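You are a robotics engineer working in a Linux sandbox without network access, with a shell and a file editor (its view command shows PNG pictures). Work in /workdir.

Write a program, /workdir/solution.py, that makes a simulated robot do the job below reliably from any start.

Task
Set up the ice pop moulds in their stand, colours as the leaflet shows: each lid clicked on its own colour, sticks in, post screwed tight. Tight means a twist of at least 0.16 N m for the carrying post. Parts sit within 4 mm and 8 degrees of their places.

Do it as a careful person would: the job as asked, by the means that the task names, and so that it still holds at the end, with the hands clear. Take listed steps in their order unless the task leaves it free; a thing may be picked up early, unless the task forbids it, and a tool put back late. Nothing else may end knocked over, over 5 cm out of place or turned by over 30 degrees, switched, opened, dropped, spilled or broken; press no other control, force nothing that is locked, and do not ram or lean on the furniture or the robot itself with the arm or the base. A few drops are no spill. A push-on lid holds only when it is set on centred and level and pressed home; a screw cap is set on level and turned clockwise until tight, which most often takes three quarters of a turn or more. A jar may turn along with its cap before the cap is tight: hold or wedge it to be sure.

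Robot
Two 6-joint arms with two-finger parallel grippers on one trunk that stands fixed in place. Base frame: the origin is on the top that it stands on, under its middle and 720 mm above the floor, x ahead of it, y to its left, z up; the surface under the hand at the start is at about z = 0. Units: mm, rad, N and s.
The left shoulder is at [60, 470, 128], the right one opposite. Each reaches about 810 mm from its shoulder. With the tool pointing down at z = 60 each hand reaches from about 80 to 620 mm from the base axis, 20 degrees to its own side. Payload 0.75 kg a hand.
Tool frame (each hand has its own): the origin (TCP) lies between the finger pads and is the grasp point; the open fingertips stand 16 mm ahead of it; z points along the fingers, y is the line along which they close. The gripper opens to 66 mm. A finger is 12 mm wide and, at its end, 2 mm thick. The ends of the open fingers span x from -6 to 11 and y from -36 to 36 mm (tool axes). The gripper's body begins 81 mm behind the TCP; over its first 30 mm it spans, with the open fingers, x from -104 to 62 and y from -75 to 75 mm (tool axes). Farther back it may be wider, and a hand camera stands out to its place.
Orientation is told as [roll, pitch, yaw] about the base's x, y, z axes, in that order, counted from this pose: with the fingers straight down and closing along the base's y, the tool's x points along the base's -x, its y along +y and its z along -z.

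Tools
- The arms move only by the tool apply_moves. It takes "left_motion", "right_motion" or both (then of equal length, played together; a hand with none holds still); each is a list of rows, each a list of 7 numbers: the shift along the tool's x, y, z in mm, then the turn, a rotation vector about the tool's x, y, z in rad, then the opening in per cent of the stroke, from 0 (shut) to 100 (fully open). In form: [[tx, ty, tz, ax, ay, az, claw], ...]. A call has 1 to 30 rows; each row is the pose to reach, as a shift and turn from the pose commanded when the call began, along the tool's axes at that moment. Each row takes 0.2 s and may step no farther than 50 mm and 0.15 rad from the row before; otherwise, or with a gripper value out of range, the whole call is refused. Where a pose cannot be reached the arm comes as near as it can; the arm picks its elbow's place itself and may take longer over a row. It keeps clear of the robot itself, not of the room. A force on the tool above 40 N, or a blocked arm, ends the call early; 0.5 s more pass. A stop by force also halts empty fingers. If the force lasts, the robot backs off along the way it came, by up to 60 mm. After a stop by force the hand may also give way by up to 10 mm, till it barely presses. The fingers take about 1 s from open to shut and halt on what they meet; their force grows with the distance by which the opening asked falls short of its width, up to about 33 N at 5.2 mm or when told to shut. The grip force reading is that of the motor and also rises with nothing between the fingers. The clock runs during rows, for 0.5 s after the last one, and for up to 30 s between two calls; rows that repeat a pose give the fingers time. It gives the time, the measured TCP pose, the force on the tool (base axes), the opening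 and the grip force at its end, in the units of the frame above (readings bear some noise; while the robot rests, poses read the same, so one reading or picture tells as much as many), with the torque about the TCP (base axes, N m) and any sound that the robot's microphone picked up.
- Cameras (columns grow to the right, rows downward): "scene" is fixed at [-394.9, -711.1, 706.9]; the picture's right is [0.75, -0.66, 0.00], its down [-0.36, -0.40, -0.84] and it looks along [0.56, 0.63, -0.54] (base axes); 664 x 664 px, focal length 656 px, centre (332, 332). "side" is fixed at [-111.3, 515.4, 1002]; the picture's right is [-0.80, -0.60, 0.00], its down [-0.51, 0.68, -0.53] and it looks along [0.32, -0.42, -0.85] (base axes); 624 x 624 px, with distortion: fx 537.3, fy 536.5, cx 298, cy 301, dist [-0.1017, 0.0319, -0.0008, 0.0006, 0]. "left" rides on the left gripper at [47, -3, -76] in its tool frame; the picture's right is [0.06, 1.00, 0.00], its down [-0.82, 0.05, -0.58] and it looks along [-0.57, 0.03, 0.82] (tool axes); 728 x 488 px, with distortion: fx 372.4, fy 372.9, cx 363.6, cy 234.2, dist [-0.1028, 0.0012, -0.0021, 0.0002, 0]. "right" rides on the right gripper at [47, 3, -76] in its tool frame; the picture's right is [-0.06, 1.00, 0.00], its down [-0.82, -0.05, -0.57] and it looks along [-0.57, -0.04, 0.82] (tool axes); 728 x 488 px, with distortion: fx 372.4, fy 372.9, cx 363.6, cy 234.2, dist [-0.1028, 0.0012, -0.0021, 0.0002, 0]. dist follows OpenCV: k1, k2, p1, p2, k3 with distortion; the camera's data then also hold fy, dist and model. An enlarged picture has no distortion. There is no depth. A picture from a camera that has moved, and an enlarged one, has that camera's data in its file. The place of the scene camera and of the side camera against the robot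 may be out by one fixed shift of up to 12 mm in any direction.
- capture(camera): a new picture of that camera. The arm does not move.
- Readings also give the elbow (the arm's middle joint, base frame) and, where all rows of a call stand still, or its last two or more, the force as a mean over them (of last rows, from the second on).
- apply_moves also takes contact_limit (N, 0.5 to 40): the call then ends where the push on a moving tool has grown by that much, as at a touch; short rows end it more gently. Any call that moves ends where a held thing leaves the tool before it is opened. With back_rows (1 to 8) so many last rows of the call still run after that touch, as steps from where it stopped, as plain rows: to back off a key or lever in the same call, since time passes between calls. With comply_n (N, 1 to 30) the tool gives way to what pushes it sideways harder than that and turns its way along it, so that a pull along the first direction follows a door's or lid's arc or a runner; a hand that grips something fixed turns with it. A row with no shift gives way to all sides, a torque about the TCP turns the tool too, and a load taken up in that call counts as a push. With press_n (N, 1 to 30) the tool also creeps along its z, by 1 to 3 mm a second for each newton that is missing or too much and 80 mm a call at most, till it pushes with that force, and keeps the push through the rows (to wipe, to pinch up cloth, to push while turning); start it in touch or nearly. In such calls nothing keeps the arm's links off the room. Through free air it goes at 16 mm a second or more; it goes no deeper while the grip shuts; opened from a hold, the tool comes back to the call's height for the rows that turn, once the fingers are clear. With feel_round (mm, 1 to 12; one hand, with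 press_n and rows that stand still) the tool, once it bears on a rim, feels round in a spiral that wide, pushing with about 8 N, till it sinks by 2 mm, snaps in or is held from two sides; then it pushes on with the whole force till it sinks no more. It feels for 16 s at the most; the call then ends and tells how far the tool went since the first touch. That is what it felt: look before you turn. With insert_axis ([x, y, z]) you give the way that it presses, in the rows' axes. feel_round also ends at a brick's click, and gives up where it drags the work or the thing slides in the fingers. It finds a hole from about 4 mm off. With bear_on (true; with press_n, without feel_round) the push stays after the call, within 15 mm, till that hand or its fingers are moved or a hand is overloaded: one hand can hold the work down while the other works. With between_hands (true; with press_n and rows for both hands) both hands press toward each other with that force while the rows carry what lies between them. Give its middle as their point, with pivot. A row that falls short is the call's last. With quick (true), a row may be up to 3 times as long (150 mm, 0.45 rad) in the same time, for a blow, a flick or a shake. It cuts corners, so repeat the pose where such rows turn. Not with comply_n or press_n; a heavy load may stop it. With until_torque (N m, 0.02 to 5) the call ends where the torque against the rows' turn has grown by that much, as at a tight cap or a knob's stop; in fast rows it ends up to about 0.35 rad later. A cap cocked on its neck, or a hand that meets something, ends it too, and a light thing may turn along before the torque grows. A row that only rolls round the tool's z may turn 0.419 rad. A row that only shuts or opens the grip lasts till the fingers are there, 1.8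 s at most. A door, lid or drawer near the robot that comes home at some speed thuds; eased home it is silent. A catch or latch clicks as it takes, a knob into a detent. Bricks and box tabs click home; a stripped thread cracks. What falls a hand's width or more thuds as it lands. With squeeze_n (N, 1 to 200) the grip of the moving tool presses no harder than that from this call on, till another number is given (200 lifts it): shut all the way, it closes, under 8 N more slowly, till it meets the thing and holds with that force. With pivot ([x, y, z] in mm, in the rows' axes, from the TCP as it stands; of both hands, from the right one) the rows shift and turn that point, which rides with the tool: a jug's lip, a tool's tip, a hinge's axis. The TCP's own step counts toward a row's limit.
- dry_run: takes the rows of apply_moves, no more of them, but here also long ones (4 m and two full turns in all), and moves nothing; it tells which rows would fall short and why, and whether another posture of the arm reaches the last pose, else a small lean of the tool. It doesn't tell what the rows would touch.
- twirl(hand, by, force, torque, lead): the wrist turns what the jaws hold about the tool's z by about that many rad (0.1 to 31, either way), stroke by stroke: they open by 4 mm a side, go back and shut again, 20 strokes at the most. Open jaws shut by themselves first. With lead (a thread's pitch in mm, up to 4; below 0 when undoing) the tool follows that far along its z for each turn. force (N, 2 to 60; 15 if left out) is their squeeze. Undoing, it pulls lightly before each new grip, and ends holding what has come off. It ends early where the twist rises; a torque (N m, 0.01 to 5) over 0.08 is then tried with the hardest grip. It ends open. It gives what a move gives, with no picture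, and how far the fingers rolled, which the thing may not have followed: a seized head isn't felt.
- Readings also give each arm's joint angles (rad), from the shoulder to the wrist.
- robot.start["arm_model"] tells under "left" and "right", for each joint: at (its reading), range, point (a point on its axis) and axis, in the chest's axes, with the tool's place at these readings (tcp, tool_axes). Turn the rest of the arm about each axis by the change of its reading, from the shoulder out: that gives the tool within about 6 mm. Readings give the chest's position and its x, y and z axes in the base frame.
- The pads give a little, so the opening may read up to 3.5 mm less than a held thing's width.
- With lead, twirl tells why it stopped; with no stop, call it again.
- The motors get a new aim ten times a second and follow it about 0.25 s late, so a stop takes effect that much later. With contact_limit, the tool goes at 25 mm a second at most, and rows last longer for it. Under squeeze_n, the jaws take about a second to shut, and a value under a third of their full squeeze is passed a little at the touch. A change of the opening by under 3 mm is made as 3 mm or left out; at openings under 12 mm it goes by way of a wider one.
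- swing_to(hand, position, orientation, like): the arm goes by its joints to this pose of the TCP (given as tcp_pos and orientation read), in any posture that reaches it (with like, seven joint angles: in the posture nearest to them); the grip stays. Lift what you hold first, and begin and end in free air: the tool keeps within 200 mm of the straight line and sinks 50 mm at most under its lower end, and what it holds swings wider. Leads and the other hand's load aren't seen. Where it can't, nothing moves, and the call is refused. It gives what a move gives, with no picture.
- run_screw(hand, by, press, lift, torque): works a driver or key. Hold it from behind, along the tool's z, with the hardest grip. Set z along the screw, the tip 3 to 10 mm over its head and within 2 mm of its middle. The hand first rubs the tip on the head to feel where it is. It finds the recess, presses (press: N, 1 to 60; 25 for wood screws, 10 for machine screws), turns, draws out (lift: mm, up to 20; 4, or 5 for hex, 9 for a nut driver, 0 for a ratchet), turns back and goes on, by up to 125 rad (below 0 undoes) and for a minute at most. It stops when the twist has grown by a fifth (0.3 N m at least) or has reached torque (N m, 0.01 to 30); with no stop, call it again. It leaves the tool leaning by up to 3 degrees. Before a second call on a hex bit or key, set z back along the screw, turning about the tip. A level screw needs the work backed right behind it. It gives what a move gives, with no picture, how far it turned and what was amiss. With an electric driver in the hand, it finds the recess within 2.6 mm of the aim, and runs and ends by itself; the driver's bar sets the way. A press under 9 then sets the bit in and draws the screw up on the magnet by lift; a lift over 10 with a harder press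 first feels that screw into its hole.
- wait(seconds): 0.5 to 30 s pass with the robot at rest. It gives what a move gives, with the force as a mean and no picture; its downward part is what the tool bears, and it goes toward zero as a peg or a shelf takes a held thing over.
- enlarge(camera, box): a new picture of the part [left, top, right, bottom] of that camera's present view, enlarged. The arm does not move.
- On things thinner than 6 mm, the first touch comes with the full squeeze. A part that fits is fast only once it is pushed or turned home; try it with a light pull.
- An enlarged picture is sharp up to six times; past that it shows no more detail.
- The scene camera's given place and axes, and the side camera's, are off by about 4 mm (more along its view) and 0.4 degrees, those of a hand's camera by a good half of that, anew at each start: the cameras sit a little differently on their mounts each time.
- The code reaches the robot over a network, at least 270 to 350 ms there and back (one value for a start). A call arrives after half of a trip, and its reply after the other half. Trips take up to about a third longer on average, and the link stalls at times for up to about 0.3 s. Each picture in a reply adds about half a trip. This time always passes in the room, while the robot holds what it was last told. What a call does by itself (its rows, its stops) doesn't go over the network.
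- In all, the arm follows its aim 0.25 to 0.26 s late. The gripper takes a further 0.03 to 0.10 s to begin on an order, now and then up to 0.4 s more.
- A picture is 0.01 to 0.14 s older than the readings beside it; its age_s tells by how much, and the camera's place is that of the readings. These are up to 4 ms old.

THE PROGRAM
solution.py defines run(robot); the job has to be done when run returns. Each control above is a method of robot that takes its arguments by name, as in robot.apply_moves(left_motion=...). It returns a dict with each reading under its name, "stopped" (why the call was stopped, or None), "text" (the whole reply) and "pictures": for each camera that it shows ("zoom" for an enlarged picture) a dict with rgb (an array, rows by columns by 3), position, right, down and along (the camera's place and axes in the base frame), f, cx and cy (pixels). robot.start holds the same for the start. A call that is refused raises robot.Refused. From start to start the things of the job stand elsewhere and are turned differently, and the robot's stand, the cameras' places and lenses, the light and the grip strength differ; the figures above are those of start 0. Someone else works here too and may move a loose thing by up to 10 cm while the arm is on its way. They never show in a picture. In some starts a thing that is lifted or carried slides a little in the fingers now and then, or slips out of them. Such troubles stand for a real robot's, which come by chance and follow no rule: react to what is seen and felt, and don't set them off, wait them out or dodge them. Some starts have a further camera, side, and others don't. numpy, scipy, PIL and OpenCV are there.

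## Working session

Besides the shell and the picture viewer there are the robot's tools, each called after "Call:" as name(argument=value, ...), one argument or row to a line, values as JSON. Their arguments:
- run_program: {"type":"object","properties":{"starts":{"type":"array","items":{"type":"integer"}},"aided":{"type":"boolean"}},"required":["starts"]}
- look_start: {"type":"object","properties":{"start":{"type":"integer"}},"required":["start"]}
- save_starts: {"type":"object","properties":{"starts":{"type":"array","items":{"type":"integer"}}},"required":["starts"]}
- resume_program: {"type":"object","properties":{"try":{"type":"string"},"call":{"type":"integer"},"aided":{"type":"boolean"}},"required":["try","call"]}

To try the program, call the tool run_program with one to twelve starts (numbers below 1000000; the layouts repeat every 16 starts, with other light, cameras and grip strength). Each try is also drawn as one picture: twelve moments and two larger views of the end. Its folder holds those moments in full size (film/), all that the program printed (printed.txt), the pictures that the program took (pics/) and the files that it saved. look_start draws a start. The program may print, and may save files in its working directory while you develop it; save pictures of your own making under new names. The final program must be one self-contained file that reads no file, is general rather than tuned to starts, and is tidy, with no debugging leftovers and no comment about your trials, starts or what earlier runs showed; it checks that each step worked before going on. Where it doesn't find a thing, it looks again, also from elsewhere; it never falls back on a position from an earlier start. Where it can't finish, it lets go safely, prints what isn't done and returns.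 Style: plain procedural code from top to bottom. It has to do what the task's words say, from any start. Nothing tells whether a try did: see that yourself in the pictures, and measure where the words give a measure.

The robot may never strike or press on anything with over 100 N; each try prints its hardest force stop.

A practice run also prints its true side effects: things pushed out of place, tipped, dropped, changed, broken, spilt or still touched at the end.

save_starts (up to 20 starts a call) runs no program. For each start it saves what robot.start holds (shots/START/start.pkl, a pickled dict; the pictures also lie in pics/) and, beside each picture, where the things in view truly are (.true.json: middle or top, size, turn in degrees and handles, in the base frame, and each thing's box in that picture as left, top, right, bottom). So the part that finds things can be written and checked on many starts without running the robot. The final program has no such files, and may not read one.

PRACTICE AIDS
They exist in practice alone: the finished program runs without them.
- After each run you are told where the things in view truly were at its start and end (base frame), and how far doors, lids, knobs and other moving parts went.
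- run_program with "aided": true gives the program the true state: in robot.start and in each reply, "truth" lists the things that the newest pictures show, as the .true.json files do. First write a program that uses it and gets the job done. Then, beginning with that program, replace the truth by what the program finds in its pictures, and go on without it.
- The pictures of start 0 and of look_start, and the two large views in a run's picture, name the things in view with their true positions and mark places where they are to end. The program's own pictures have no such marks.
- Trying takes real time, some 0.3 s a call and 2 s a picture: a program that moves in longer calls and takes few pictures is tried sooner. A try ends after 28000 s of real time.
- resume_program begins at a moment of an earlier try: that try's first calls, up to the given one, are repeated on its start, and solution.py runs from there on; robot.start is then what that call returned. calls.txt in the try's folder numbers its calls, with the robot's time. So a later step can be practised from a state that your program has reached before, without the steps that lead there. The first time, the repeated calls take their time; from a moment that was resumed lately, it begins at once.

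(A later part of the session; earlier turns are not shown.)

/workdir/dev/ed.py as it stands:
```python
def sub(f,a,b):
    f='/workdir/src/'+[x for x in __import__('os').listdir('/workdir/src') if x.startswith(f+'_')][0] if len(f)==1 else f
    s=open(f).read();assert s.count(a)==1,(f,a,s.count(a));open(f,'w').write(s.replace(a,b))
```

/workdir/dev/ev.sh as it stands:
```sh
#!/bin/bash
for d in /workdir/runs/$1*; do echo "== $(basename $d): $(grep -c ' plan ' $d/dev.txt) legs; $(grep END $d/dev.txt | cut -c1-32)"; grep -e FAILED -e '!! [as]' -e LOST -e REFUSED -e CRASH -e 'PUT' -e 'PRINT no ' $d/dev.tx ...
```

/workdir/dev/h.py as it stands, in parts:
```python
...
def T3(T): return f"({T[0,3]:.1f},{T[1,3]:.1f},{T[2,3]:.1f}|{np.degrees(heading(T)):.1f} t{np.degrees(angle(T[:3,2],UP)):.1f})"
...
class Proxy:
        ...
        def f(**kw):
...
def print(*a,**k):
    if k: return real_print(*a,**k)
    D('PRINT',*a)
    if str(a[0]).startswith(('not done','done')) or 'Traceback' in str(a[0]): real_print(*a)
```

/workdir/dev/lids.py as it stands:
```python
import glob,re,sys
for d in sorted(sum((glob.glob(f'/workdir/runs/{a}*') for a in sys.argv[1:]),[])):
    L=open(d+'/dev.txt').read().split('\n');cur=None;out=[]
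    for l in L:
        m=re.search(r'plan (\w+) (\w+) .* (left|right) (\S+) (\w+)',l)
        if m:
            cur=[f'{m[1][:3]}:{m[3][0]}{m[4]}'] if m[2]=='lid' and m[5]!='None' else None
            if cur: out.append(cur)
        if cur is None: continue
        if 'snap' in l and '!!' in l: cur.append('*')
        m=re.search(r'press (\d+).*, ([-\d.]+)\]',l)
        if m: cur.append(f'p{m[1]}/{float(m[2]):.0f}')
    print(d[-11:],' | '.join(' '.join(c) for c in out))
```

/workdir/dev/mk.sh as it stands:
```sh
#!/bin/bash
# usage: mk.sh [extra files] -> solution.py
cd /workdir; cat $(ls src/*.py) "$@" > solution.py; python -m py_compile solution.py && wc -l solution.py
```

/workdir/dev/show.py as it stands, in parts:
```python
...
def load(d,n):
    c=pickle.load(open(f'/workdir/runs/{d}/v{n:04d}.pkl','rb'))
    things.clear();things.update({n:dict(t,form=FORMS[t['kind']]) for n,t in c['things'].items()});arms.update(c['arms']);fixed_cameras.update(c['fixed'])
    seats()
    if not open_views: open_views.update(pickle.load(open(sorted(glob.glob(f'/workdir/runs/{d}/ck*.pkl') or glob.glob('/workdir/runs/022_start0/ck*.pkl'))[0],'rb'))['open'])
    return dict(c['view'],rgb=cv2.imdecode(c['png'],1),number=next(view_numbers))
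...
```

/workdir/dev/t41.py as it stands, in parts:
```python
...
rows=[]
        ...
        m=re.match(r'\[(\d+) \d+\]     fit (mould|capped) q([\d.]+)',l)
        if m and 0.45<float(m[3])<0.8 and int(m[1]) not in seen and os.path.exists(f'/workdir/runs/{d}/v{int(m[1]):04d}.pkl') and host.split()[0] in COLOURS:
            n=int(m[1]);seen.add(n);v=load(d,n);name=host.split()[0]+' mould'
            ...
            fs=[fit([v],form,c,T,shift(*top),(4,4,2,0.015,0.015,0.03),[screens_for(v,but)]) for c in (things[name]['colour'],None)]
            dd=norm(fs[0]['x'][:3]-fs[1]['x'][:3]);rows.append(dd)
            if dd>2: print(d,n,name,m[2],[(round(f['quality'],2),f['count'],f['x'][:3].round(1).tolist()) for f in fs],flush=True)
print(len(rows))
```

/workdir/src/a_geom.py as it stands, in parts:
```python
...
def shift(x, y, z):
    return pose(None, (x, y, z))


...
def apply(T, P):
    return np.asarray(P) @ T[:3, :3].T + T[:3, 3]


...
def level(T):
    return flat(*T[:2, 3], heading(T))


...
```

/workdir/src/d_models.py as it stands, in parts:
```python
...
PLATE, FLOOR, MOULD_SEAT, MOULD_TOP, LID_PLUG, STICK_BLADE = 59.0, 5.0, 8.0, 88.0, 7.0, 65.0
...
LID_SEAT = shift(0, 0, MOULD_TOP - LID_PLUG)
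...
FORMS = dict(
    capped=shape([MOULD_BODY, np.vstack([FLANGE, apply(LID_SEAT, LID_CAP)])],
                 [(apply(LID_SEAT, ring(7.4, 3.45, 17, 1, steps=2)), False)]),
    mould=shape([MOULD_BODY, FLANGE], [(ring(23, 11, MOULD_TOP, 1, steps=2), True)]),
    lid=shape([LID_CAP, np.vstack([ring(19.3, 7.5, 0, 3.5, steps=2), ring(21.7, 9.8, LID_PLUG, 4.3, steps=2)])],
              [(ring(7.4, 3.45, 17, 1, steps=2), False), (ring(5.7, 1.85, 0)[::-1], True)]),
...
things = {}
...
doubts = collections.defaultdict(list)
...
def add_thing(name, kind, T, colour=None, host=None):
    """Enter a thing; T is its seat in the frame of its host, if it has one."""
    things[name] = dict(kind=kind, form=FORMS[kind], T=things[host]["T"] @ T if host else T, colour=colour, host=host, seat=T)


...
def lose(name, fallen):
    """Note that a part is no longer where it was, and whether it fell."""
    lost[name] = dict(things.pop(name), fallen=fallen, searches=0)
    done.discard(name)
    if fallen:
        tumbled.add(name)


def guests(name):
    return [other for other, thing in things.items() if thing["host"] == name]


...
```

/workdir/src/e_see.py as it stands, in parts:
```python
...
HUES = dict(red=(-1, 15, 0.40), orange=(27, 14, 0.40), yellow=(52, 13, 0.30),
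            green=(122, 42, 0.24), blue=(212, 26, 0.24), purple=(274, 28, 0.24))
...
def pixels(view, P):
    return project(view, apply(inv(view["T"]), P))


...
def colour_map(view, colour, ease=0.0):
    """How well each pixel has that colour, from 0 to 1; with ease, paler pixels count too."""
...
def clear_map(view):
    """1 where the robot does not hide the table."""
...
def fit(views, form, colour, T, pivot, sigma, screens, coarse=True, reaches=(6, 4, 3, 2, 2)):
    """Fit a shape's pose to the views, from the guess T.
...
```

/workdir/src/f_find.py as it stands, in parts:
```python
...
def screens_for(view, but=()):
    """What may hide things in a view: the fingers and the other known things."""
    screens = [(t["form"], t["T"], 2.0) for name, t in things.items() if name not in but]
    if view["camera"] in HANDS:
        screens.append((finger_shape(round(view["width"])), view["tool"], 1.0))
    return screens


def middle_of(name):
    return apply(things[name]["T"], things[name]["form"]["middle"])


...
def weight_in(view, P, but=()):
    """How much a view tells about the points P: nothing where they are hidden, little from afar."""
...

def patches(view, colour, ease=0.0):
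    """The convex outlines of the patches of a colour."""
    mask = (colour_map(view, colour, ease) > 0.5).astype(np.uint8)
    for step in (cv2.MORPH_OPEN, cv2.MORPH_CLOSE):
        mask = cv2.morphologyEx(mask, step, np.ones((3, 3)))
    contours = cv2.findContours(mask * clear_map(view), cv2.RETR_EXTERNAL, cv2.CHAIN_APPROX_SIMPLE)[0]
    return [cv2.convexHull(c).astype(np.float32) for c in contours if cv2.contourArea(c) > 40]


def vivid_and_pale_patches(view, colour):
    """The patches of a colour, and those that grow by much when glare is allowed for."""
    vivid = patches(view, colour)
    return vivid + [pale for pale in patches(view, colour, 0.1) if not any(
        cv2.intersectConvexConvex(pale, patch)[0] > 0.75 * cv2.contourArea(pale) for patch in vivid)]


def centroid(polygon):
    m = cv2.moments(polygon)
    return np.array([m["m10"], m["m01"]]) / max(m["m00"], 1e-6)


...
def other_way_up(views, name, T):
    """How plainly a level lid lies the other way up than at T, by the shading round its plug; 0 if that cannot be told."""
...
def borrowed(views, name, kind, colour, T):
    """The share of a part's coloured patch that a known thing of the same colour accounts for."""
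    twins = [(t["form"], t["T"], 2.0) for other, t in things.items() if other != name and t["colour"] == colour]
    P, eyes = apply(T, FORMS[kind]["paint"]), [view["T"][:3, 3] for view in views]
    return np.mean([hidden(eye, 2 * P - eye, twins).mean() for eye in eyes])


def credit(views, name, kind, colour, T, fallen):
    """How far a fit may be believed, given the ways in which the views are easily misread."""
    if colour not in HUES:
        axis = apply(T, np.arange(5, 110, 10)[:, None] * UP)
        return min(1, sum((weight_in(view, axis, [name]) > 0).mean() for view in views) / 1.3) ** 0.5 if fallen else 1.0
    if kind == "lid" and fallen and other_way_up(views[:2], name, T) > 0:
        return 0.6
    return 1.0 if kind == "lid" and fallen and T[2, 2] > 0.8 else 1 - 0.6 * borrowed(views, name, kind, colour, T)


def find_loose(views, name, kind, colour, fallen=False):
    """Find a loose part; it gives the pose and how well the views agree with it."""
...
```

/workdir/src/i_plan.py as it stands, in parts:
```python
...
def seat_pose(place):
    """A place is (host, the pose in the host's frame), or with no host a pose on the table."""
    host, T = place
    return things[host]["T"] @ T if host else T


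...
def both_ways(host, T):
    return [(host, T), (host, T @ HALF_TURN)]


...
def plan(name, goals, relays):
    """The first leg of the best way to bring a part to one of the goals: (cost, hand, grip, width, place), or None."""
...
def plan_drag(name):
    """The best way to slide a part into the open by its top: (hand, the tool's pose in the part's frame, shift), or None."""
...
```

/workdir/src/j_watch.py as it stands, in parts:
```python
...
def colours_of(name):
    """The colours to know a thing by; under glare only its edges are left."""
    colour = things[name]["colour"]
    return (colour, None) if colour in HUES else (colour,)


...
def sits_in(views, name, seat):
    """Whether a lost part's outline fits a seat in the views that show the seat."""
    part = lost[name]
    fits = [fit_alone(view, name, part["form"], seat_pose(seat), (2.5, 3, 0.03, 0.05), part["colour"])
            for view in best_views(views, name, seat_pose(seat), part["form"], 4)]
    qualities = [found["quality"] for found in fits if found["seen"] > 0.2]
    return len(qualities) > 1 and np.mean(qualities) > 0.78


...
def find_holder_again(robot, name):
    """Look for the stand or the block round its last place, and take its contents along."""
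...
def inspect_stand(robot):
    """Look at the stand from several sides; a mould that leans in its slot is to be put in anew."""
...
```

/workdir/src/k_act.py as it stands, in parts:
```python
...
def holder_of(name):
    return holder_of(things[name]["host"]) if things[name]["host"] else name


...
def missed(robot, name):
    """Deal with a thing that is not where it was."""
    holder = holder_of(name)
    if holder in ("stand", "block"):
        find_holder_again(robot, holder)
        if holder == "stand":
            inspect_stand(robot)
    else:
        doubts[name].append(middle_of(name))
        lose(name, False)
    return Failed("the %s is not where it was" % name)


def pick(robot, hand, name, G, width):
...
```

View /workdir/v/a.png

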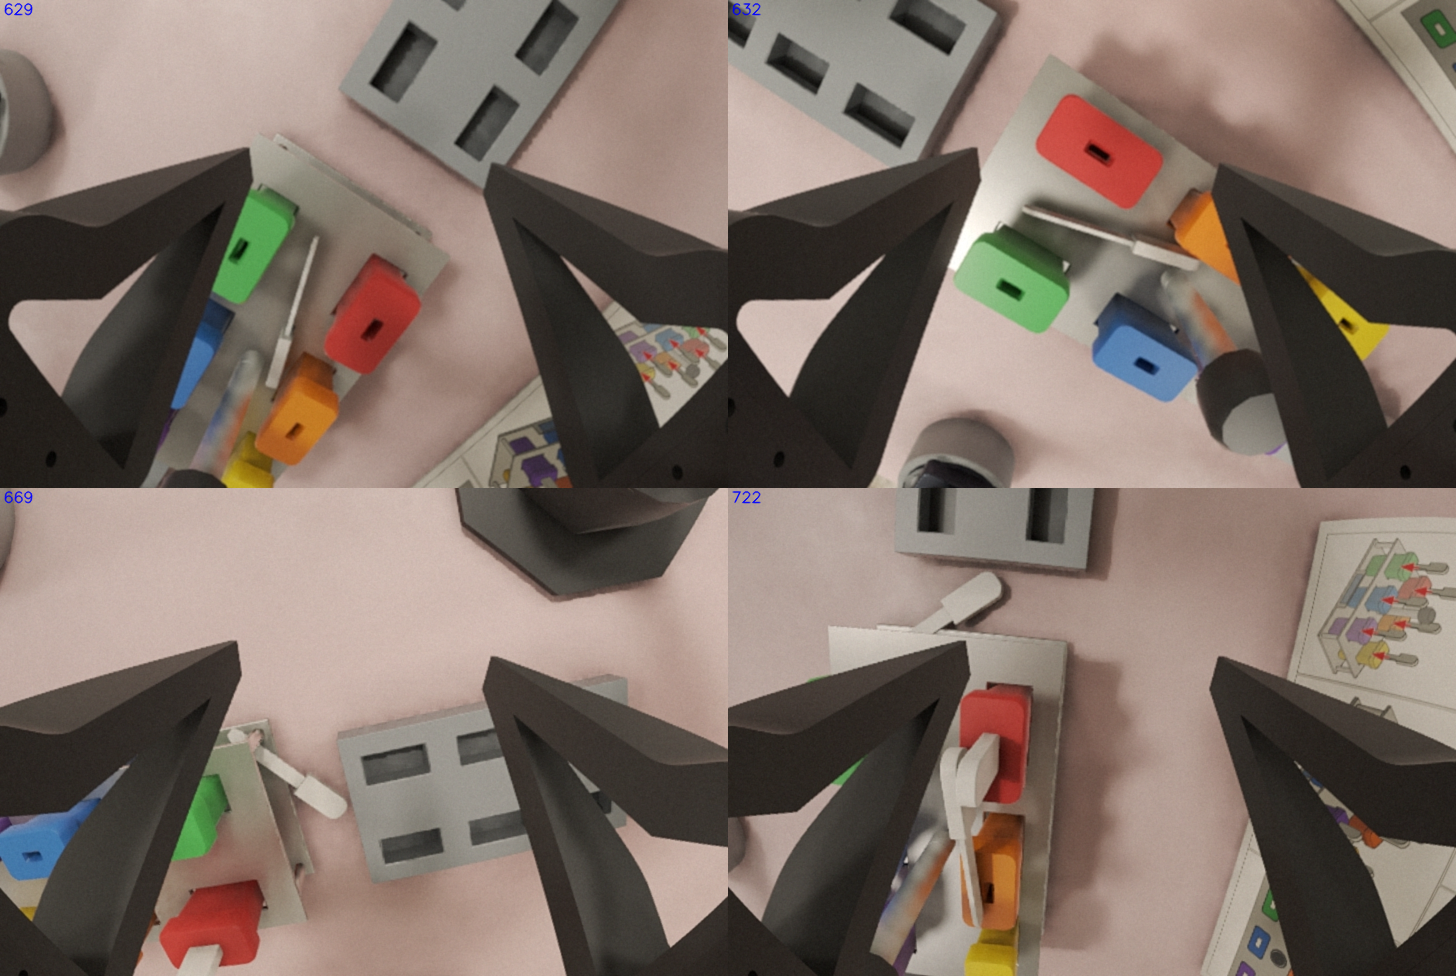

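```bash
cd /workdir && cat > /tmp/e.py <<'E'
exec(open('/workdir/dev/ed.py').read())
s=open('/workdir/src/f_find.py').read()
a=s.index('def patches');b=s.index('def centroid')
s=s[:a]+'''def twins_of(name, colour):
    """The known things that have the same colour as a part."""
    return [other for other, thing in things.items() if other != name and thing["colour"] == colour]


def patches(view, colour, ease=0.0, without=()):
    """The convex outlines of the patches of a colour, less what some known things cover."""
    mask = (colour_map(view, colour, ease) > 0.5).astype(np.uint8)
    for name in without:
        P = apply(things[name]["T"], things[name]["form"]["skin"])
        P = P[weight_in(view, P, [name]) > 0]
        if len(P):
            hull = cv2.convexHull(pixels(view, P).astype(np.int32))
            cv2.polylines(cv2.fillConvexPoly(mask, hull, 0), [hull], True, 0, 7)
    for step in (cv2.MORPH_OPEN, cv2.MORPH_CLOSE):
        mask = cv2.morphologyEx(mask, step, np.ones((3, 3)))
    contours = cv2.findContours(mask * clear_map(view), cv2.RETR_EXTERNAL, cv2.CHAIN_APPROX_SIMPLE)[0]
    return [cv2.convexHull(c).astype(np.float32) for c in contours if cv2.contourArea(c) > 40]


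def likely_patches(view, name, colour):
    """The patches of a part's colour, and those that change by much when glare or its twin is allowed for."""
    found = []
    for ease, without in ((0, ()), (0.1, ()), (0, twins_of(name, colour))):
        found += [new for new in patches(view, colour, ease, without) if not any(
            cv2.intersectConvexConvex(new, old)[0] > 0.75 * max(cv2.contourArea(new), cv2.contourArea(old)) for old in found)]
    return found


'''+s[b:]
open('/workdir/src/f_find.py','w').write(s)
sub('f','vivid_and_pale_patches(view, colour)','likely_patches(view, name, colour)')
sub('f','''    twins = [(t["form"], t["T"], 2.0) for other, t in things.items() if other != name and t["colour"] == colour]
''','''    twins = [(things[other]["form"], things[other]["T"], 2.0) for other in twins_of(name, colour)]
''')
sub('f','''    if kind == "lid" and fallen and other_way_up(views[:2], name, T) > 0:
        return 0.6
    return 1.0 if kind == "lid" and fallen and T[2, 2] > 0.8 else 1 - 0.6 * borrowed(views, name, kind, colour, T)
''','''    upturned = other_way_up(views[:2], name, T) if kind == "lid" and fallen else 0.0
    if upturned < 0 < T[2, 2]:
        return 1.0
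    return (0.6 if upturned > 0 else 1.0) * (1 - 0.6 * borrowed(views, name, kind, colour, T))
''')
sub('j','''part["form"], seat_pose(seat), (2.5, 3, 0.03, 0.05), part["colour"])''','''part["form"], seat_pose(seat), (2.5, 3, 0.03, 0.05), part["colour"] or "pale")''')
sub('j','np.mean(qualities) > 0.78','np.mean(qualities) > 0.75 + 0.02 * len(doubts[name])')
sub('k','''    holder = holder_of(name)
    if holder in ("stand", "block"):
        find_holder_again(robot, holder)
        if holder == "stand":
            inspect_stand(robot)
    else:
        doubts[name].append(middle_of(name))
        lose(name, False)
''','''    holder = holder_of(name)
    doubts[name].append(middle_of(name))
    if holder not in ("stand", "block"):
        lose(name, False)
    elif things[name]["kind"] in ("mould", "stick") and not guests(name) and len(doubts[name]) % 3 == 0:
        lose(name, True)
    else:
        find_holder_again(robot, holder)
        if holder == "stand":
            inspect_stand(robot)
''')
E
python3 /tmp/e.py; cat > dev/t37.py <<'E'
import sys
exec(open('/workdir/dev/show.py').read())
def vo(d,a,b):
    have=sorted(int(f[-8:-4]) for f in glob.glob(f'/workdir/runs/{d}/v*.pkl'))
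    return [load(d,n) for n in have if a<=n<=b]
for d,a,b,name in (('047_start59',525,537,'orange lid'),('047_start61',406,417,'green lid'),('047_start61',480,487,'green lid'),('047_start59',955,962,'orange lid'),('047_start59',1020,1027,'orange lid'),('047_start61',488,496,'purple lid'),('045_start50',620,627,'purple lid')):
    vs=vo(d,a,b);things.pop(name,None);out=[]
    for n in range(2,len(vs)+1):
        T,s=find_loose(vs[:n],name,'lid',name.split()[0],True);out.append(f'{s:.2f} {T is not None and T3(T)}')
    print(d,a,name,' | '.join(out),flush=True)
    if a in(525,406) and T is not None:
        add_thing(name,'lid',T,name.split()[0]);t=time.time();leg=plan(name,both_ways(name.split()[0]+' mould',LID_SEAT),[]);print('  plan',leg and (round(leg[0],1),leg[1],leg[3],leg[4][0],T3(seat_pose(leg[4]))),round(time.time()-t), leg or (plan_drag(name) or [0,0,0])[2])
E
python3 dev/t37.py
```

```text
047_start59 525 orange lid 1.18 (95.6,-339.5,27.8|40.0 t89.4) | 1.11 (95.6,-339.5,27.8|40.0 t89.4) | 1.15 (95.6,-339.5,27.8|40.0 t89.4)
  plan None 1 [-22.96  55.43   0.  ]
047_start61 406 green lid 0.74 (263.9,152.6,76.6|86.8 t179.4) | 0.82 (265.4,152.5,75.7|85.5 t179.7) | 0.78 (265.4,152.5,75.7|85.5 t179.7)
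  plan None 2 [22.96 55.43  0.  ]
047_start61 480 green lid 0.72 (265.2,153.1,78.6|86.0 t179.6)
047_start59 955 orange lid 1.10 (98.0,-339.7,27.5|152.1 t90.6) | 1.08 (98.0,-339.7,27.5|152.1 t90.6) | 1.05 (98.0,-339.7,27.5|152.1 t90.6)
047_start59 1020 orange lid 0.37 (318.7,72.2,104.0|90.3 t171.8) | 0.40 (322.2,69.2,77.8|89.9 t26.8)
047_start61 488 purple lid 0.90 (240.5,-10.3,91.9|90.6 t14.0)
045_start50 620 purple lid 0.90 (106.9,-24.6,17.7|57.3 t179.7)
```

```bash
cd /workdir && dev/mk.sh dev/h.py && sed -i "s/grep -v -e \"'heard': 'snap'\"/awk -F'[[ ]' '\$2>50' | grep -v -e \"'heard': 'snap'\" -e 'torque grew'/" dev/ev.sh; du -sh runs; df -h /workdir | tail -1
```

```text
2536 solution.py
9.8G	runs
/dev/vda        252G   12G   70G  15% /
```

Call:
run_program(
  starts=[63,64,65,66],
)

```text
start 63: the program ran to its end; ended at 1750 s after 706 calls; force stops 0; side effects: none; picture: runs/048_start63/film.png
truly, at the start (base frame, mm): red mould middle [104.0, 122.0, 44.0], turned 9.0 degrees; pop stick middle [260.0, -305.0, 61.0], turned -98.0 degrees; orange mould middle [156.0, 272.0, 44.0], turned 176.0 degrees; pop stick middle [254.0, -349.0, 61.0], turned -98.0 degrees; yellow mould middle [413.0, 40.0, 44.0], turned -155.0 degrees; pop stick middle [247.0, -394.0, 61.0], turned -98.0 degrees; green mould middle [443.0, 360.0, 44.0], turned -154.0 degrees; pop stick middle [216.0, -298.0, 61.0], turned -98.0 degrees; blue mould middle [411.0, 224.0, 44.0], turned 130.0 degrees; pop stick middle [210.0, -343.0, 61.0], turned -98.0 degrees; purple mould middle [108.0, -75.0, 44.0], turned -95.0 degrees; pop stick middle [204.0, -388.0, 61.0], turned -98.0 degrees; red lid middle [363.0, -370.0, 9.0], turned -76.0 degrees; orange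 lid middle [376.0, -451.0, 9.0], turned -162.0 degrees; yellow lid middle [342.0, -234.0, 9.0], turned -28.0 degrees; green lid middle [414.0, -211.0, 9.0], turned -76.0 degrees
truly, at the end (base frame, mm): red mould middle [316.0, 55.0, 52.0], turned 90.0 degrees; pop stick middle [236.0, 55.0, 94.0], turned 90.0 degrees; orange mould middle [315.0, -31.0, 52.0], turned -90.0 degrees; pop stick middle [235.0, -29.0, 94.0], turned -90.0 degrees; yellow mould middle [315.0, -114.0, 52.0], turned -90.0 degrees; pop stick middle [235.0, -115.0, 94.0], turned 90.0 degrees; green mould middle [236.0, 55.0, 52.0], turned 90.0 degrees; pop stick middle [315.0, 55.0, 94.0], turned 90.0 degrees; blue mould middle [235.0, -29.0, 52.0], turned -90.0 degrees; pop stick middle [315.0, -31.0, 94.0], turned -89.0 degrees; purple mould middle [235.0, -116.0, 52.0], turned -90.0 degrees; pop stick middle [315.0, -115.0, 94.0], turned 90.0 degrees; red lid middle [316.0, 55.0, 98.0], turned -90.0 degrees; orange lid middle [315.0, -31.0, 98.0], turned 90.0 degrees; yellow lid middle [315.0, -114.0, 98.0], turned -90.0 degrees; green lid middle [236.0, 55.0, 98.0], turned 90.0 degrees
done

start 64: the program ran to its end; ended at 1868 s after 781 calls; force stops 0; side effects: none; picture: runs/048_start64/film.png
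truly, at the start (base frame, mm): red mould middle [398.0, 266.0, 44.0], turned -159.0 degrees; pop stick middle [248.0, -193.0, 61.0], turned -90.0 degrees; orange mould middle [404.0, 80.0, 44.0], turned 138.0 degrees; pop stick middle [247.0, -238.0, 61.0], turned -90.0 degrees; yellow mould middle [124.0, 104.0, 44.0], turned 21.0 degrees; pop stick middle [247.0, -283.0, 61.0], turned -90.0 degrees; green mould middle [42.0, 201.0, 44.0], turned -144.0 degrees; pop stick middle [204.0, -192.0, 61.0], turned -90.0 degrees; blue mould middle [167.0, 277.0, 44.0], turned -99.0 degrees; pop stick middle [203.0, -237.0, 61.0], turned -90.0 degrees; purple mould middle [478.0, 407.0, 44.0], turned -164.0 degrees; pop stick middle [203.0, -282.0, 61.0], turned -90.0 degrees; red lid middle [87.0, -20.0, 9.0], turned -76.0 degrees; orange lid middle [459.0, -351.0, 9.0], turned -86.0 degrees; yellow lid middle [407.0, -13.0, 9.0], turned 176.0 degrees; green lid middle [476.0, -250.0, 9.0], turned -59.0 degrees
truly, at the end (base frame, mm): red mould middle [315.0, 155.0, 52.0], turned -90.0 degrees; pop stick middle [235.0, 154.0, 94.0], turned 90.0 degrees; orange mould middle [314.0, 69.0, 52.0], turned 90.0 degrees; pop stick middle [235.0, 69.0, 94.0], turned 90.0 degrees; yellow mould middle [315.0, -15.0, 52.0], turned 90.0 degrees; pop stick middle [235.0, -15.0, 94.0], turned -90.0 degrees; green mould middle [235.0, 155.0, 52.0], turned -90.0 degrees; pop stick middle [316.0, 154.0, 94.0], turned -90.0 degrees; blue mould middle [235.0, 69.0, 52.0], turned 90.0 degrees; pop stick middle [314.0, 69.0, 94.0], turned -90.0 degrees; purple mould middle [235.0, -15.0, 52.0], turned 90.0 degrees; pop stick middle [316.0, -16.0, 94.0], turned -90.0 degrees; red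 lid middle [315.0, 155.0, 98.0], turned -90.0 degrees; orange lid middle [314.0, 69.0, 98.0], turned 89.0 degrees; yellow lid middle [315.0, -15.0, 98.0], turned 90.0 degrees; green lid middle [235.0, 155.0, 98.0], turned -90.0 degrees
done

start 65: the program ran to its end; ended at 1838 s after 733 calls; force stops 0; side effects: none; picture: runs/048_start65/film.png
truly, at the start (base frame, mm): red mould middle [489.0, 274.0, 44.0], turned -87.0 degrees; pop stick middle [270.0, -247.0, 61.0], turned -82.0 degrees; orange mould middle [395.0, 111.0, 44.0], turned 102.0 degrees; pop stick middle [276.0, -291.0, 61.0], turned -82.0 degrees; yellow mould middle [435.0, 207.0, 44.0], turned 174.0 degrees; pop stick middle [282.0, -336.0, 61.0], turned -82.0 degrees; green mould middle [220.0, 485.0, 44.0], turned -171.0 degrees; pop stick middle [226.0, -253.0, 61.0], turned -82.0 degrees; blue mould middle [397.0, 446.0, 44.0], turned 44.0 degrees; pop stick middle [233.0, -297.0, 61.0], turned -82.0 degrees; purple mould middle [120.0, 284.0, 44.0], turned 154.0 degrees; pop stick middle [239.0, -342.0, 61.0], turned -82.0 degrees; red lid middle [379.0, -263.0, 9.0], turned -74.0 degrees; orange lid middle [151.0, -282.0, 9.0], turned 124.0 degrees; yellow lid middle [345.0, -461.0, 9.0], turned -141.0 degrees; green lid middle [410.0, -83.0, 9.0], turned -121.0 degrees
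truly, at the end (base frame, mm): red mould middle [315.0, 104.0, 52.0], turned -90.0 degrees; pop stick middle [235.0, 106.0, 94.0], turned -90.0 degrees; orange mould middle [315.0, 19.0, 52.0], turned -90.0 degrees; pop stick middle [235.0, 20.0, 94.0], turned -90.0 degrees; yellow mould middle [315.0, -65.0, 52.0], turned 90.0 degrees; pop stick middle [236.0, -65.0, 94.0], turned 90.0 degrees; green mould middle [235.0, 105.0, 52.0], turned 90.0 degrees; pop stick middle [315.0, 104.0, 94.0], turned -90.0 degrees; blue mould middle [235.0, 20.0, 52.0], turned -90.0 degrees; pop stick middle [315.0, 19.0, 94.0], turned -90.0 degrees; purple mould middle [236.0, -65.0, 52.0], turned 90.0 degrees; pop stick middle [315.0, -66.0, 94.0], turned -90.0 degrees; red lid middle [315.0, 104.0, 98.0], turned -90.0 degrees; orange lid middle [315.0, 19.0, 98.0], turned -90.0 degrees; yellow lid middle [315.0, -65.0, 98.0], turned 90.0 degrees; green lid middle [235.0, 105.0, 98.0], turned 90.0 degrees
done

start 66: the program ran to its end; ended at 2134 s after 884 calls; force stops 1, the hardest at 40 N; side effects: none; picture: runs/048_start66/film.png
truly, at the start (base frame, mm): red mould middle [395.0, 516.0, 44.0], turned -53.0 degrees; pop stick middle [96.0, -141.0, 61.0], turned -78.0 degrees; orange mould middle [433.0, 239.0, 44.0], turned 59.0 degrees; pop stick middle [105.0, -185.0, 61.0], turned -78.0 degrees; yellow mould middle [409.0, 148.0, 44.0], turned -53.0 degrees; pop stick middle [114.0, -229.0, 61.0], turned -78.0 degrees; green mould middle [431.0, 346.0, 44.0], turned -107.0 degrees; pop stick middle [52.0, -150.0, 61.0], turned -78.0 degrees; blue mould middle [99.0, 238.0, 44.0], turned 123.0 degrees; pop stick middle [62.0,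 -194.0, 61.0], turned -78.0 degrees; purple mould middle [181.0, 364.0, 44.0], turned -114.0 degrees; pop stick middle [71.0, -238.0, 61.0], turned -78.0 degrees; red lid middle [533.0, -326.0, 9.0], turned 54.0 degrees; orange lid middle [163.0, -352.0, 9.0], turned 111.0 degrees; yellow lid middle [335.0, -317.0, 9.0], turned 87.0 degrees; green lid middle [404.0, 33.0, 9.0], turned 164.0 degrees
truly, at the end (base frame, mm): red mould middle [314.0, 156.0, 53.0], turned -90.0 degrees; pop stick middle [235.0, 156.0, 94.0], turned 90.0 degrees; orange mould middle [314.0, 69.0, 52.0], turned -90.0 degrees; pop stick middle [234.0, 70.0, 94.0], turned -90.0 degrees; yellow mould middle [315.0, -15.0, 52.0], turned -90.0 degrees; pop stick middle [234.0, -15.0, 94.0], turned 90.0 degrees; green mould middle [236.0, 156.0, 52.0], turned -90.0 degrees; pop stick middle [317.0, 156.0, 94.0], turned -89.0 degrees; blue mould middle [235.0, 70.0, 52.0], turned 90.0 degrees; pop stick middle [314.0, 69.0, 94.0], turned -90.0 degrees; purple mould middle [235.0, -15.0, 52.0], turned -90.0 degrees; pop stick middle [315.0, -15.0, 94.0], turned 90.0 degrees; red lid middle [317.0, 156.0, 98.0], turned 90.0 degrees; orange lid middle [314.0, 69.0, 98.0], turned -90.0 degrees; yellow lid middle [315.0, -15.0, 98.0], turned 90.0 degrees; green lid middle [236.0, 156.0, 98.0], turned 90.0 degrees
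done
```

```bash
cd /workdir; dev/ev.sh 048
```

```text
== 048_start63: 25 legs; [706 1749] END real 1053s {'robo
[95 293] FAILED in put the post did not go in
[484 1191] FAILED in pick the purple lid is not between the fingers
[489 1206] LOST purple lid False
[489 1206] FAILED in pick the purple lid is not where it was
[610 1520] FAILED in put the stick 3 did not go in
== 048_start64: 26 legs; [781 1868] END real 1109s {'robo
== 048_start65: 25 legs; [733 1838] END real 1102s {'robo
== 048_start66: 31 legs; [884 2134] END real 1265s {'robo
[377 930] FAILED in put the red lid did not click
[475 1154] FAILED in pick the purple lid is not between the fingers
[479 1167] LOST purple lid False
[479 1167] FAILED in pick the purple lid is not where it was
[651 1579]   !! apply_moves stopped in row 8 (left hand): the force on the tool passed its limit at 40 N (the readings are from after the st
[654 1584] FAILED in put the stick 1 did not go in
[759 1833] FAILED in put the stick 3 did not go in
```

```bash
cd /workdir && f(){ awk -F'[[ ]' -v a=$2 -v b=$3 '($2>=a && $2<=b)' runs/$1/dev.txt | grep -v "CHECK\|PRINT\|before\|jaws" | sed 's/^\[\([0-9]*\) [0-9]*\] */\1 /' | cut -c1-110; }; f 048_start66 345 400; echo; f 048_start66 640 656
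```

```text
345 settle [ 0.8 -0.3 -0.3] F [ 1.9 -2.6  0.7]
346 lower 1 -> 5.1 True F [ 10.3 -10.5   9.2]
348 press 22 (329.6,156.3,116.7|-90.0 t177.5) F [3.3, -2.0, 27.9]
348 let_go
351 fit capped q0.70 n107 seen0.59 [-2.1 -1.8  6. ] [-0.6 -0.1 -0. ]
351 fit capped q0.54 n83 seen0.59 [-0.6 -1.3  3.6] [-0.7 -0.8  4.7]
353 settle [-0.3  0.  -0.7] F [ 4.3 -5.4  0.7]
355 press 24 (329.8,155.6,124.1|-90.0 t176.3) F [4.3, -3.1, 28.6]
357 fit capped q0.85 n107 seen0.48 [ 7.8 -0.   3.6] [-0.8 -0.3  0.8]
360 settle [ 0.9 -0.4  0.5] F [ 8.9 -9.6  3.7]
362 press 27 (336.2,153.0,121.1|-89.7 t176.0) F [5.3, -2.8, 34.3]
364 fit capped q0.83 n104 seen0.48 [ 4.8 -0.6 -0.4] [-0.9  0.3 -0.5]
367 settle [-0.2  0.9 -0.5] F [-0.7  1.6 -4.9]
369 press 27 (339.3,158.5,119.9|-91.0 t177.1) F [2.9, -0.3, 32.0]
371 fit capped q0.84 n113 seen0.51 [ 1.3 -0.7  0.9] [-0.   0.3 -0.9]
373 settle [-0.7  0.6  0. ] F [ 2.  -0.9 -1.4]
375 press 30 (340.9,153.6,119.6|-91.3 t177.2) F [3.0, -3.0, 35.8]
377 fit capped q0.83 n111 seen0.51 [ 1.2 -0.2 -0.9] [-0.3 -0.4 -0.2]
377 FAILED in put the red lid did not click
377 plan red lid (338.7,150.3,88.1|89.6 t0.5) 0.9 left y0 red mould (338.7,150.3,88.1|89.6 t0.5)
377 pick
381 fit capped q0.89 n137 seen0.59 [ 0.2  2.6 -0.7] [ 0.4 -0.3 -0.8]
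384 fit capped q0.86 n132 seen0.59 [ 0.3 -0.8 -0.8] [ 1.1 -0.2 -0.1]
385 settle [-0.4 -0.4 -0.7] F [-0.1  1.6 -1.6]
387 line_up
389 fit lid q0.86 n129 seen0.57 [ 0.9 -0.3 -0.7] [-0.2 -0.7  0.2]
389 load True [ 5.2 -0.3 24.8] axis [  0.8  -0.2 -57.3]
389 fit mould q0.82 n85 seen0.24 [-12.1   1.9  -0.3] [1.2 0.3 0.7]
392 settle [ 0.6 -1.2  0.6] F [ 5.6 -7.2  2.8]
393 fit lid q0.82 n125 seen0.58 [ 0.1  0.1 -0.2] [-0.1  0.2 -0. ]
393 load True [ 5.4 -0.1 24.6] axis [  0.6  -0.3 -57.3]
396 settle [-0.5  0.4 -0.5] F [-1.3  1.2 -5.3]
397 lower 1 -> 3.4 True F [ 2.4 -1.5  0.3]
399 press 22 (330.2,147.9,113.1|90.7 t177.6) F [3.2, -2.6, 29.0]
399 let_go

643 fit stick q0.77 n96 seen0.73 [-0.9  0.4  1. ] [ 0.1  1.  -1.2]
643 load True [ 12.    0.1 100.1] axis [ -6.    0.2 -57. ]
643 fit capped q0.71 n68 seen0.41 [ 8.8 -6.4  3.2] [0.1 0.  0.7]
643 fit capped q0.72 n69 seen0.41 [ 8.8 -6.4  3.2] [0.1 0.  0.7]
646 settle [ 0.5  0.5 -2. ] F [-1.2  1.3 -4.7]
647 !! enlarge None {'1.68 times; it has an f, cx and cy of its own': ''}
647 fit stick q0.86 n166 seen0.74 [-0.4 -0.3 -0.3] [-0.3  0.1  0.5]
647 load True [11.7  0.4 99.8] axis [ -6.1  -0.2 -57. ]
647 fit capped q0.58 n67 seen0.44 [0.3 1.2 2.9] [-0.7  0.6  0.6]
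647 fit capped q0.63 n73 seen0.44 [0.5 1.3 3.1] [-0.4 -0.4  0.6]
649 settle [-0.   0.6  0.9] F [-0.8  1.5 -2.5]
650 lower 57.0 -> 57.5 True F [ 2.4 -1.4 -0.3]
651 !! apply_moves stopped in row 8 (left hand): the force on the tool passed its limit at 40 N (the readings 
653 lower 0 -> 44.2 False F [-1.5  2.4 -1.3]
654 FAILED in put the stick 1 did not go in
654 plan stick 1 (329.8,148.8,132.7|90.2 t0.2) 0.0 left y-6 red lid (328.9,149.5,47.1|-89.6 t0.9)
654 line_up
```

```bash
cd /workdir && awk -F'[[ ]' '($2>=325 && $2<=345)' runs/048_start66/dev.txt | grep -v "CHECK\|PRINT\|before\|jaws" | cut -c1-130 | tail -12; grep survey runs/048_start66/dev.txt | head -1 | cut -c1-260; python3 dev/show.py 048_start66:338-351,377,389,643 -c 3 -s 0.6
```

```text
[330 838]     fit lid q0.98 n162 seen0.64 [-0.7  0.8 -0.8] [ 0.5  0.4 -0. ]
[333 843]     fit lid q0.90 n151 seen0.64 [ 0.1  0.2 -1. ] [ 1.1 -1.8 -0.2]
[334 846]   settle [0.6 0.1 0.1] F [-1.1  0.  -2.8]
[336 850] line_up
[339 858]     fit lid q0.85 n128 seen0.58 [ 0.3  0.1 -1.1] [-0.2  1.5 -0.3]
[339 858]   load True [ 5.2  0.1 25.1] axis [ -1.5  -0.1 -57.3]
[339 858]     fit mould q0.80 n122 seen0.37 [4.4 2.5 0.2] [-0.5  0.6  0.3]
[341 864]   settle [-0.3 -0.1 -0.5] F [ 3.4 -5.4  0.7]
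[342 864]     fit lid q0.84 n127 seen0.58 [0.  0.1 0.3] [ 0.1 -0.8  0.1]
[342 864]   load True [ 5.1  0.2 25.4] axis [ -0.7   0.  -57.3]
[345 870]   settle [ 0.8 -0.3 -0.3] F [ 1.9 -2.6  0.7]
[71 205] survey {'left': array([-0.2,  0.4, -0. , -0.1, -1.8, -1.3]), 'right': array([-0.6, -0.1,  0.1,  1.2, -0.8,  4.8])} {'robot': '(0.0,0.0,0.0|0.0 t0.0)', 'stand': '(279.2,68.9,0.0|89.7 t0.0)', 'leaflet': '(485.2,154.0,0.0|0.8 t0.0)', 'block': '(87.1,-188
```

View /workdir/v/a.png

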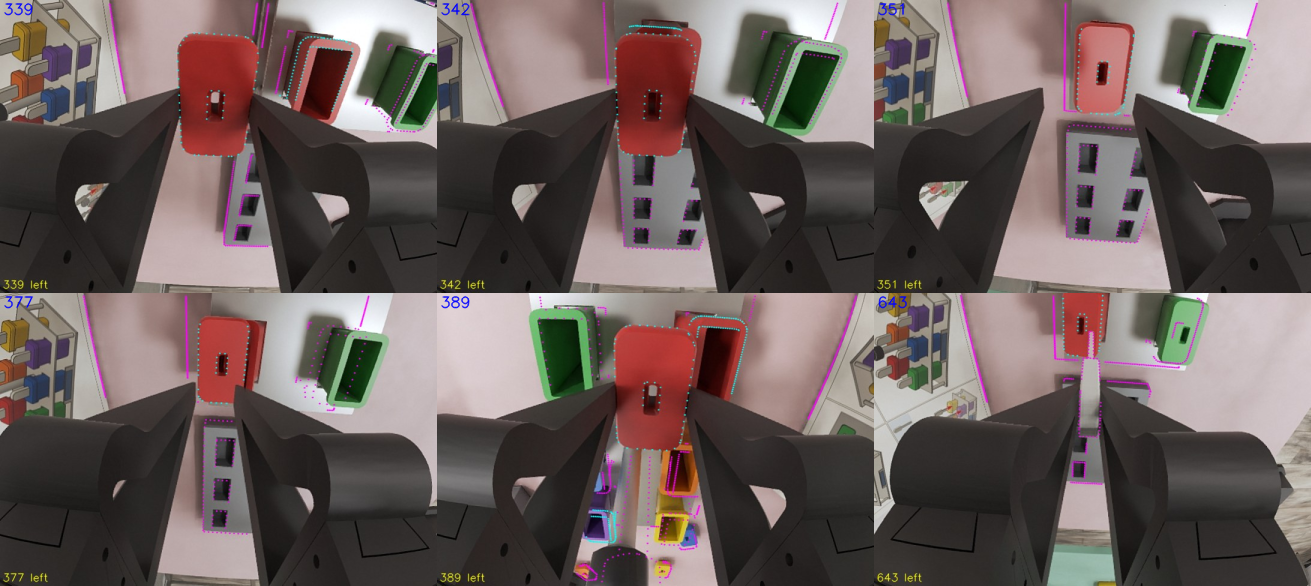

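```bash
cd /workdir && sed -i "s/0.45<float(m\[3\])<0.8 and/m[2]=='mould' and/" dev/t41.py && (export OMP_NUM_THREADS=1; timeout 560 python3 dev/t41.py 048 047 046 > /tmp/oa & timeout 560 python3 dev/t41.py 043 042 041 040 > /tmp/ob; wait; cat /tmp/oa /tmp/ob)
```

```text
046_start55 505 red mould mould [(0.83, 134, [6.0, 0.3, 1.1]), (0.79, 124, [-1.9, 0.8, -3.0])]
047_start61 467 purple mould mould [(0.67, 72, [7.8, -2.2, 0.5]), (0.78, 89, [1.2, -1.8, -2.2])]
048_start65 456 purple mould mould [(0.64, 68, [6.5, -0.9, 0.6]), (0.77, 87, [-0.5, -0.3, -2.5])]
048_start66 339 red mould mould [(0.8, 122, [4.4, 2.5, 0.2]), (0.79, 121, [-3.2, 3.2, -3.8])]
74
040_start25 441 purple mould mould [(0.64, 70, [5.5, -3.1, -0.2]), (0.76, 86, [0.1, -3.0, -1.1])]
040_start25 449 purple mould mould [(0.67, 76, [0.9, -0.2, 1.0]), (0.77, 89, [-4.6, -0.0, 0.0])]
043_start49 514 purple mould mould [(0.62, 66, [9.0, -1.0, 0.6]), (0.78, 86, [2.3, -0.4, -2.0])]
89
```

```bash
cd /workdir && python3 - <<'E'
s=open('dev/t41.py').read()
s=s.replace("rows.append(dd)","""st=fit([v],FORMS['stand'],None,level(things['stand']['T']),level(things['stand']['T'])@shift(0,0,PLATE),(4.5,4.5,2,.012,.012,.02),[screens_for(v,['stand'])]);p=apply(st['T']@things[name]['seat'],(0,0,86))-top;rows.append(np.r_[fs[0]['x'][:3]-fs[1]['x'][:3],fs[0]['quality'],fs[1]['quality'],norm((fs[0]['x'][:3]-p)[:2]),norm((fs[1]['x'][:3]-p)[:2]),st['quality']])""")
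s=s.replace("for f in fs],flush","for f in fs],p.round(1),round(st['quality'],2),flush").replace("print(len(rows))","print(len(rows));print(np.percentile(abs(np.array(rows)),[5,25,50,75,90],axis=0))")
open('dev/t41.py','w').write(s)
E
(export OMP_NUM_THREADS=1; timeout 560 python3 dev/t41.py 048 047 046 > /tmp/oa & timeout 560 python3 dev/t41.py 043 042 041 040 > /tmp/ob; wait; cat /tmp/oa /tmp/ob)
```

```text
046_start55 505 red mould mould [(0.83, 134, [6.0, 0.3, 1.1]), (0.79, 124, [-1.9, 0.8, -3.0])] [ 0.9 -0.4  2.9] 0.96
047_start61 467 purple mould mould [(0.67, 72, [7.8, -2.2, 0.5]), (0.78, 89, [1.2, -1.8, -2.2])] [ 2.1 -2.   0.3] 0.96
048_start65 456 purple mould mould [(0.64, 68, [6.5, -0.9, 0.6]), (0.77, 87, [-0.5, -0.3, -2.5])] [ 1.6 -0.2  0.9] 0.97
048_start66 339 red mould mould [(0.8, 122, [4.4, 2.5, 0.2]), (0.79, 121, [-3.2, 3.2, -3.8])] [-0.2  2.   1.5] 0.92
74
[[0.   0.   0.   0.66 0.67 0.24 0.26 0.8 ]
 [0.   0.   0.   0.7  0.71 0.87 0.9  0.88]
 [0.   0.   0.01 0.85 0.86 1.36 1.36 0.92]
 [0.02 0.01 0.04 0.97 0.97 2.03 2.02 0.96]
 [0.07 0.08 0.16 0.99 0.99 2.72 2.5  0.99]]
040_start25 441 purple mould mould [(0.64, 70, [5.5, -3.1, -0.2]), (0.76, 86, [0.1, -3.0, -1.1])] [-0.8 -3.1 -0.5] 0.96
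040_start25 449 purple mould mould [(0.67, 76, [0.9, -0.2, 1.0]), (0.77, 89, [-4.6, -0.0, 0.0])] [-6.4  0.1 -0.1] 0.87
043_start49 514 purple mould mould [(0.62, 66, [9.0, -1.0, 0.6]), (0.78, 86, [2.3, -0.4, -2.0])] [ 4.1 -1.3  0.6] 0.9
89
[[0.   0.   0.   0.65 0.65 0.34 0.34 0.81]
 [0.   0.   0.   0.7  0.7  1.11 1.09 0.88]
 [0.   0.   0.01 0.83 0.85 1.47 1.45 0.93]
 [0.02 0.01 0.05 0.97 0.97 1.92 1.88 0.97]
 [0.06 0.04 0.12 0.98 0.98 2.53 2.26 0.99]]
```

```bash
cd /workdir && cat > /tmp/e.py <<'E'
exec(open('/workdir/dev/ed.py').read())
sub('j','''    """The colours to know a thing by; under glare only its edges are left."""
    colour = things[name]["colour"]
    return (colour, None) if colour in HUES else (colour,)
''','''    """The colours to know a thing by, in turn. Under glare only edges are left, and an open rim's colour misleads."""
    thing = things[name]
    colours = (thing["colour"], None) if thing["colour"] in HUES else (thing["colour"],)
    return colours[::-1] if thing["host"] == "stand" and not guests(name) else colours
''')
E
python3 /tmp/e.py; python3 dev/lids.py 040 041 042 043 046 047 048 | tr '|' '\n' | grep -c "p22"; python3 dev/lids.py 040 041 042 043 046 047 048 | tr '|' '\n' | grep "p2[47]" | cut -c1-80
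```

```text
161
 pur:ry1 p22/29 * p24/31 
 blu:rx-5 p22/29 p24/31 p27/36 
 blu:lx-5 p22/27 p24/31 * 
 gre:rx5 p22/29 * p24/34 
 blu:rx16 p22/30 p24/31 *
 blu:lx-5 p22/26 p24/32 *
 blu:rx0 p22/26 * p24/31 
 pur:ry0 p22/28 p24/30 * p27/33 
 ora:lx-5 p22/29 * p24/31
 blu:rx-5 p22/28 * p24/30 
 ora:lx-5 p22/30 * p24/32 
 red:ly0 p22/28 * p24/28 
 blu:lx-5 p22/28 * p24/29 
048_start66 red:ly0 p22/28 p24/29 p27/34 p27/32 p30/36 
 red:ly0 p22/29 * p24/30 
```

```bash
cd /workdir; ls; wc -l src/*.py; cat dev/mk.sh; ls runs | tail -5
```

```text
__pycache__
dev
pics
runs
shots
solution.py
src
src_bak_0850
src_bak_1020
start0
v
   102 src/a_geom.py
   188 src/b_arm.py
    87 src/c_shape.py
   109 src/d_models.py
   363 src/e_see.py
   329 src/f_find.py
   141 src/g_travel.py
   167 src/h_survey.py
   236 src/i_plan.py
   243 src/j_watch.py
   250 src/k_act.py
   208 src/l_job.py
  2423 total
#!/bin/bash
# usage: mk.sh [extra files] -> solution.py
cd /workdir; cat $(ls src/*.py) "$@" > solution.py; python -m py_compile solution.py && wc -l solution.py
047_start62
048_start63
048_start64
048_start65
048_start66
```

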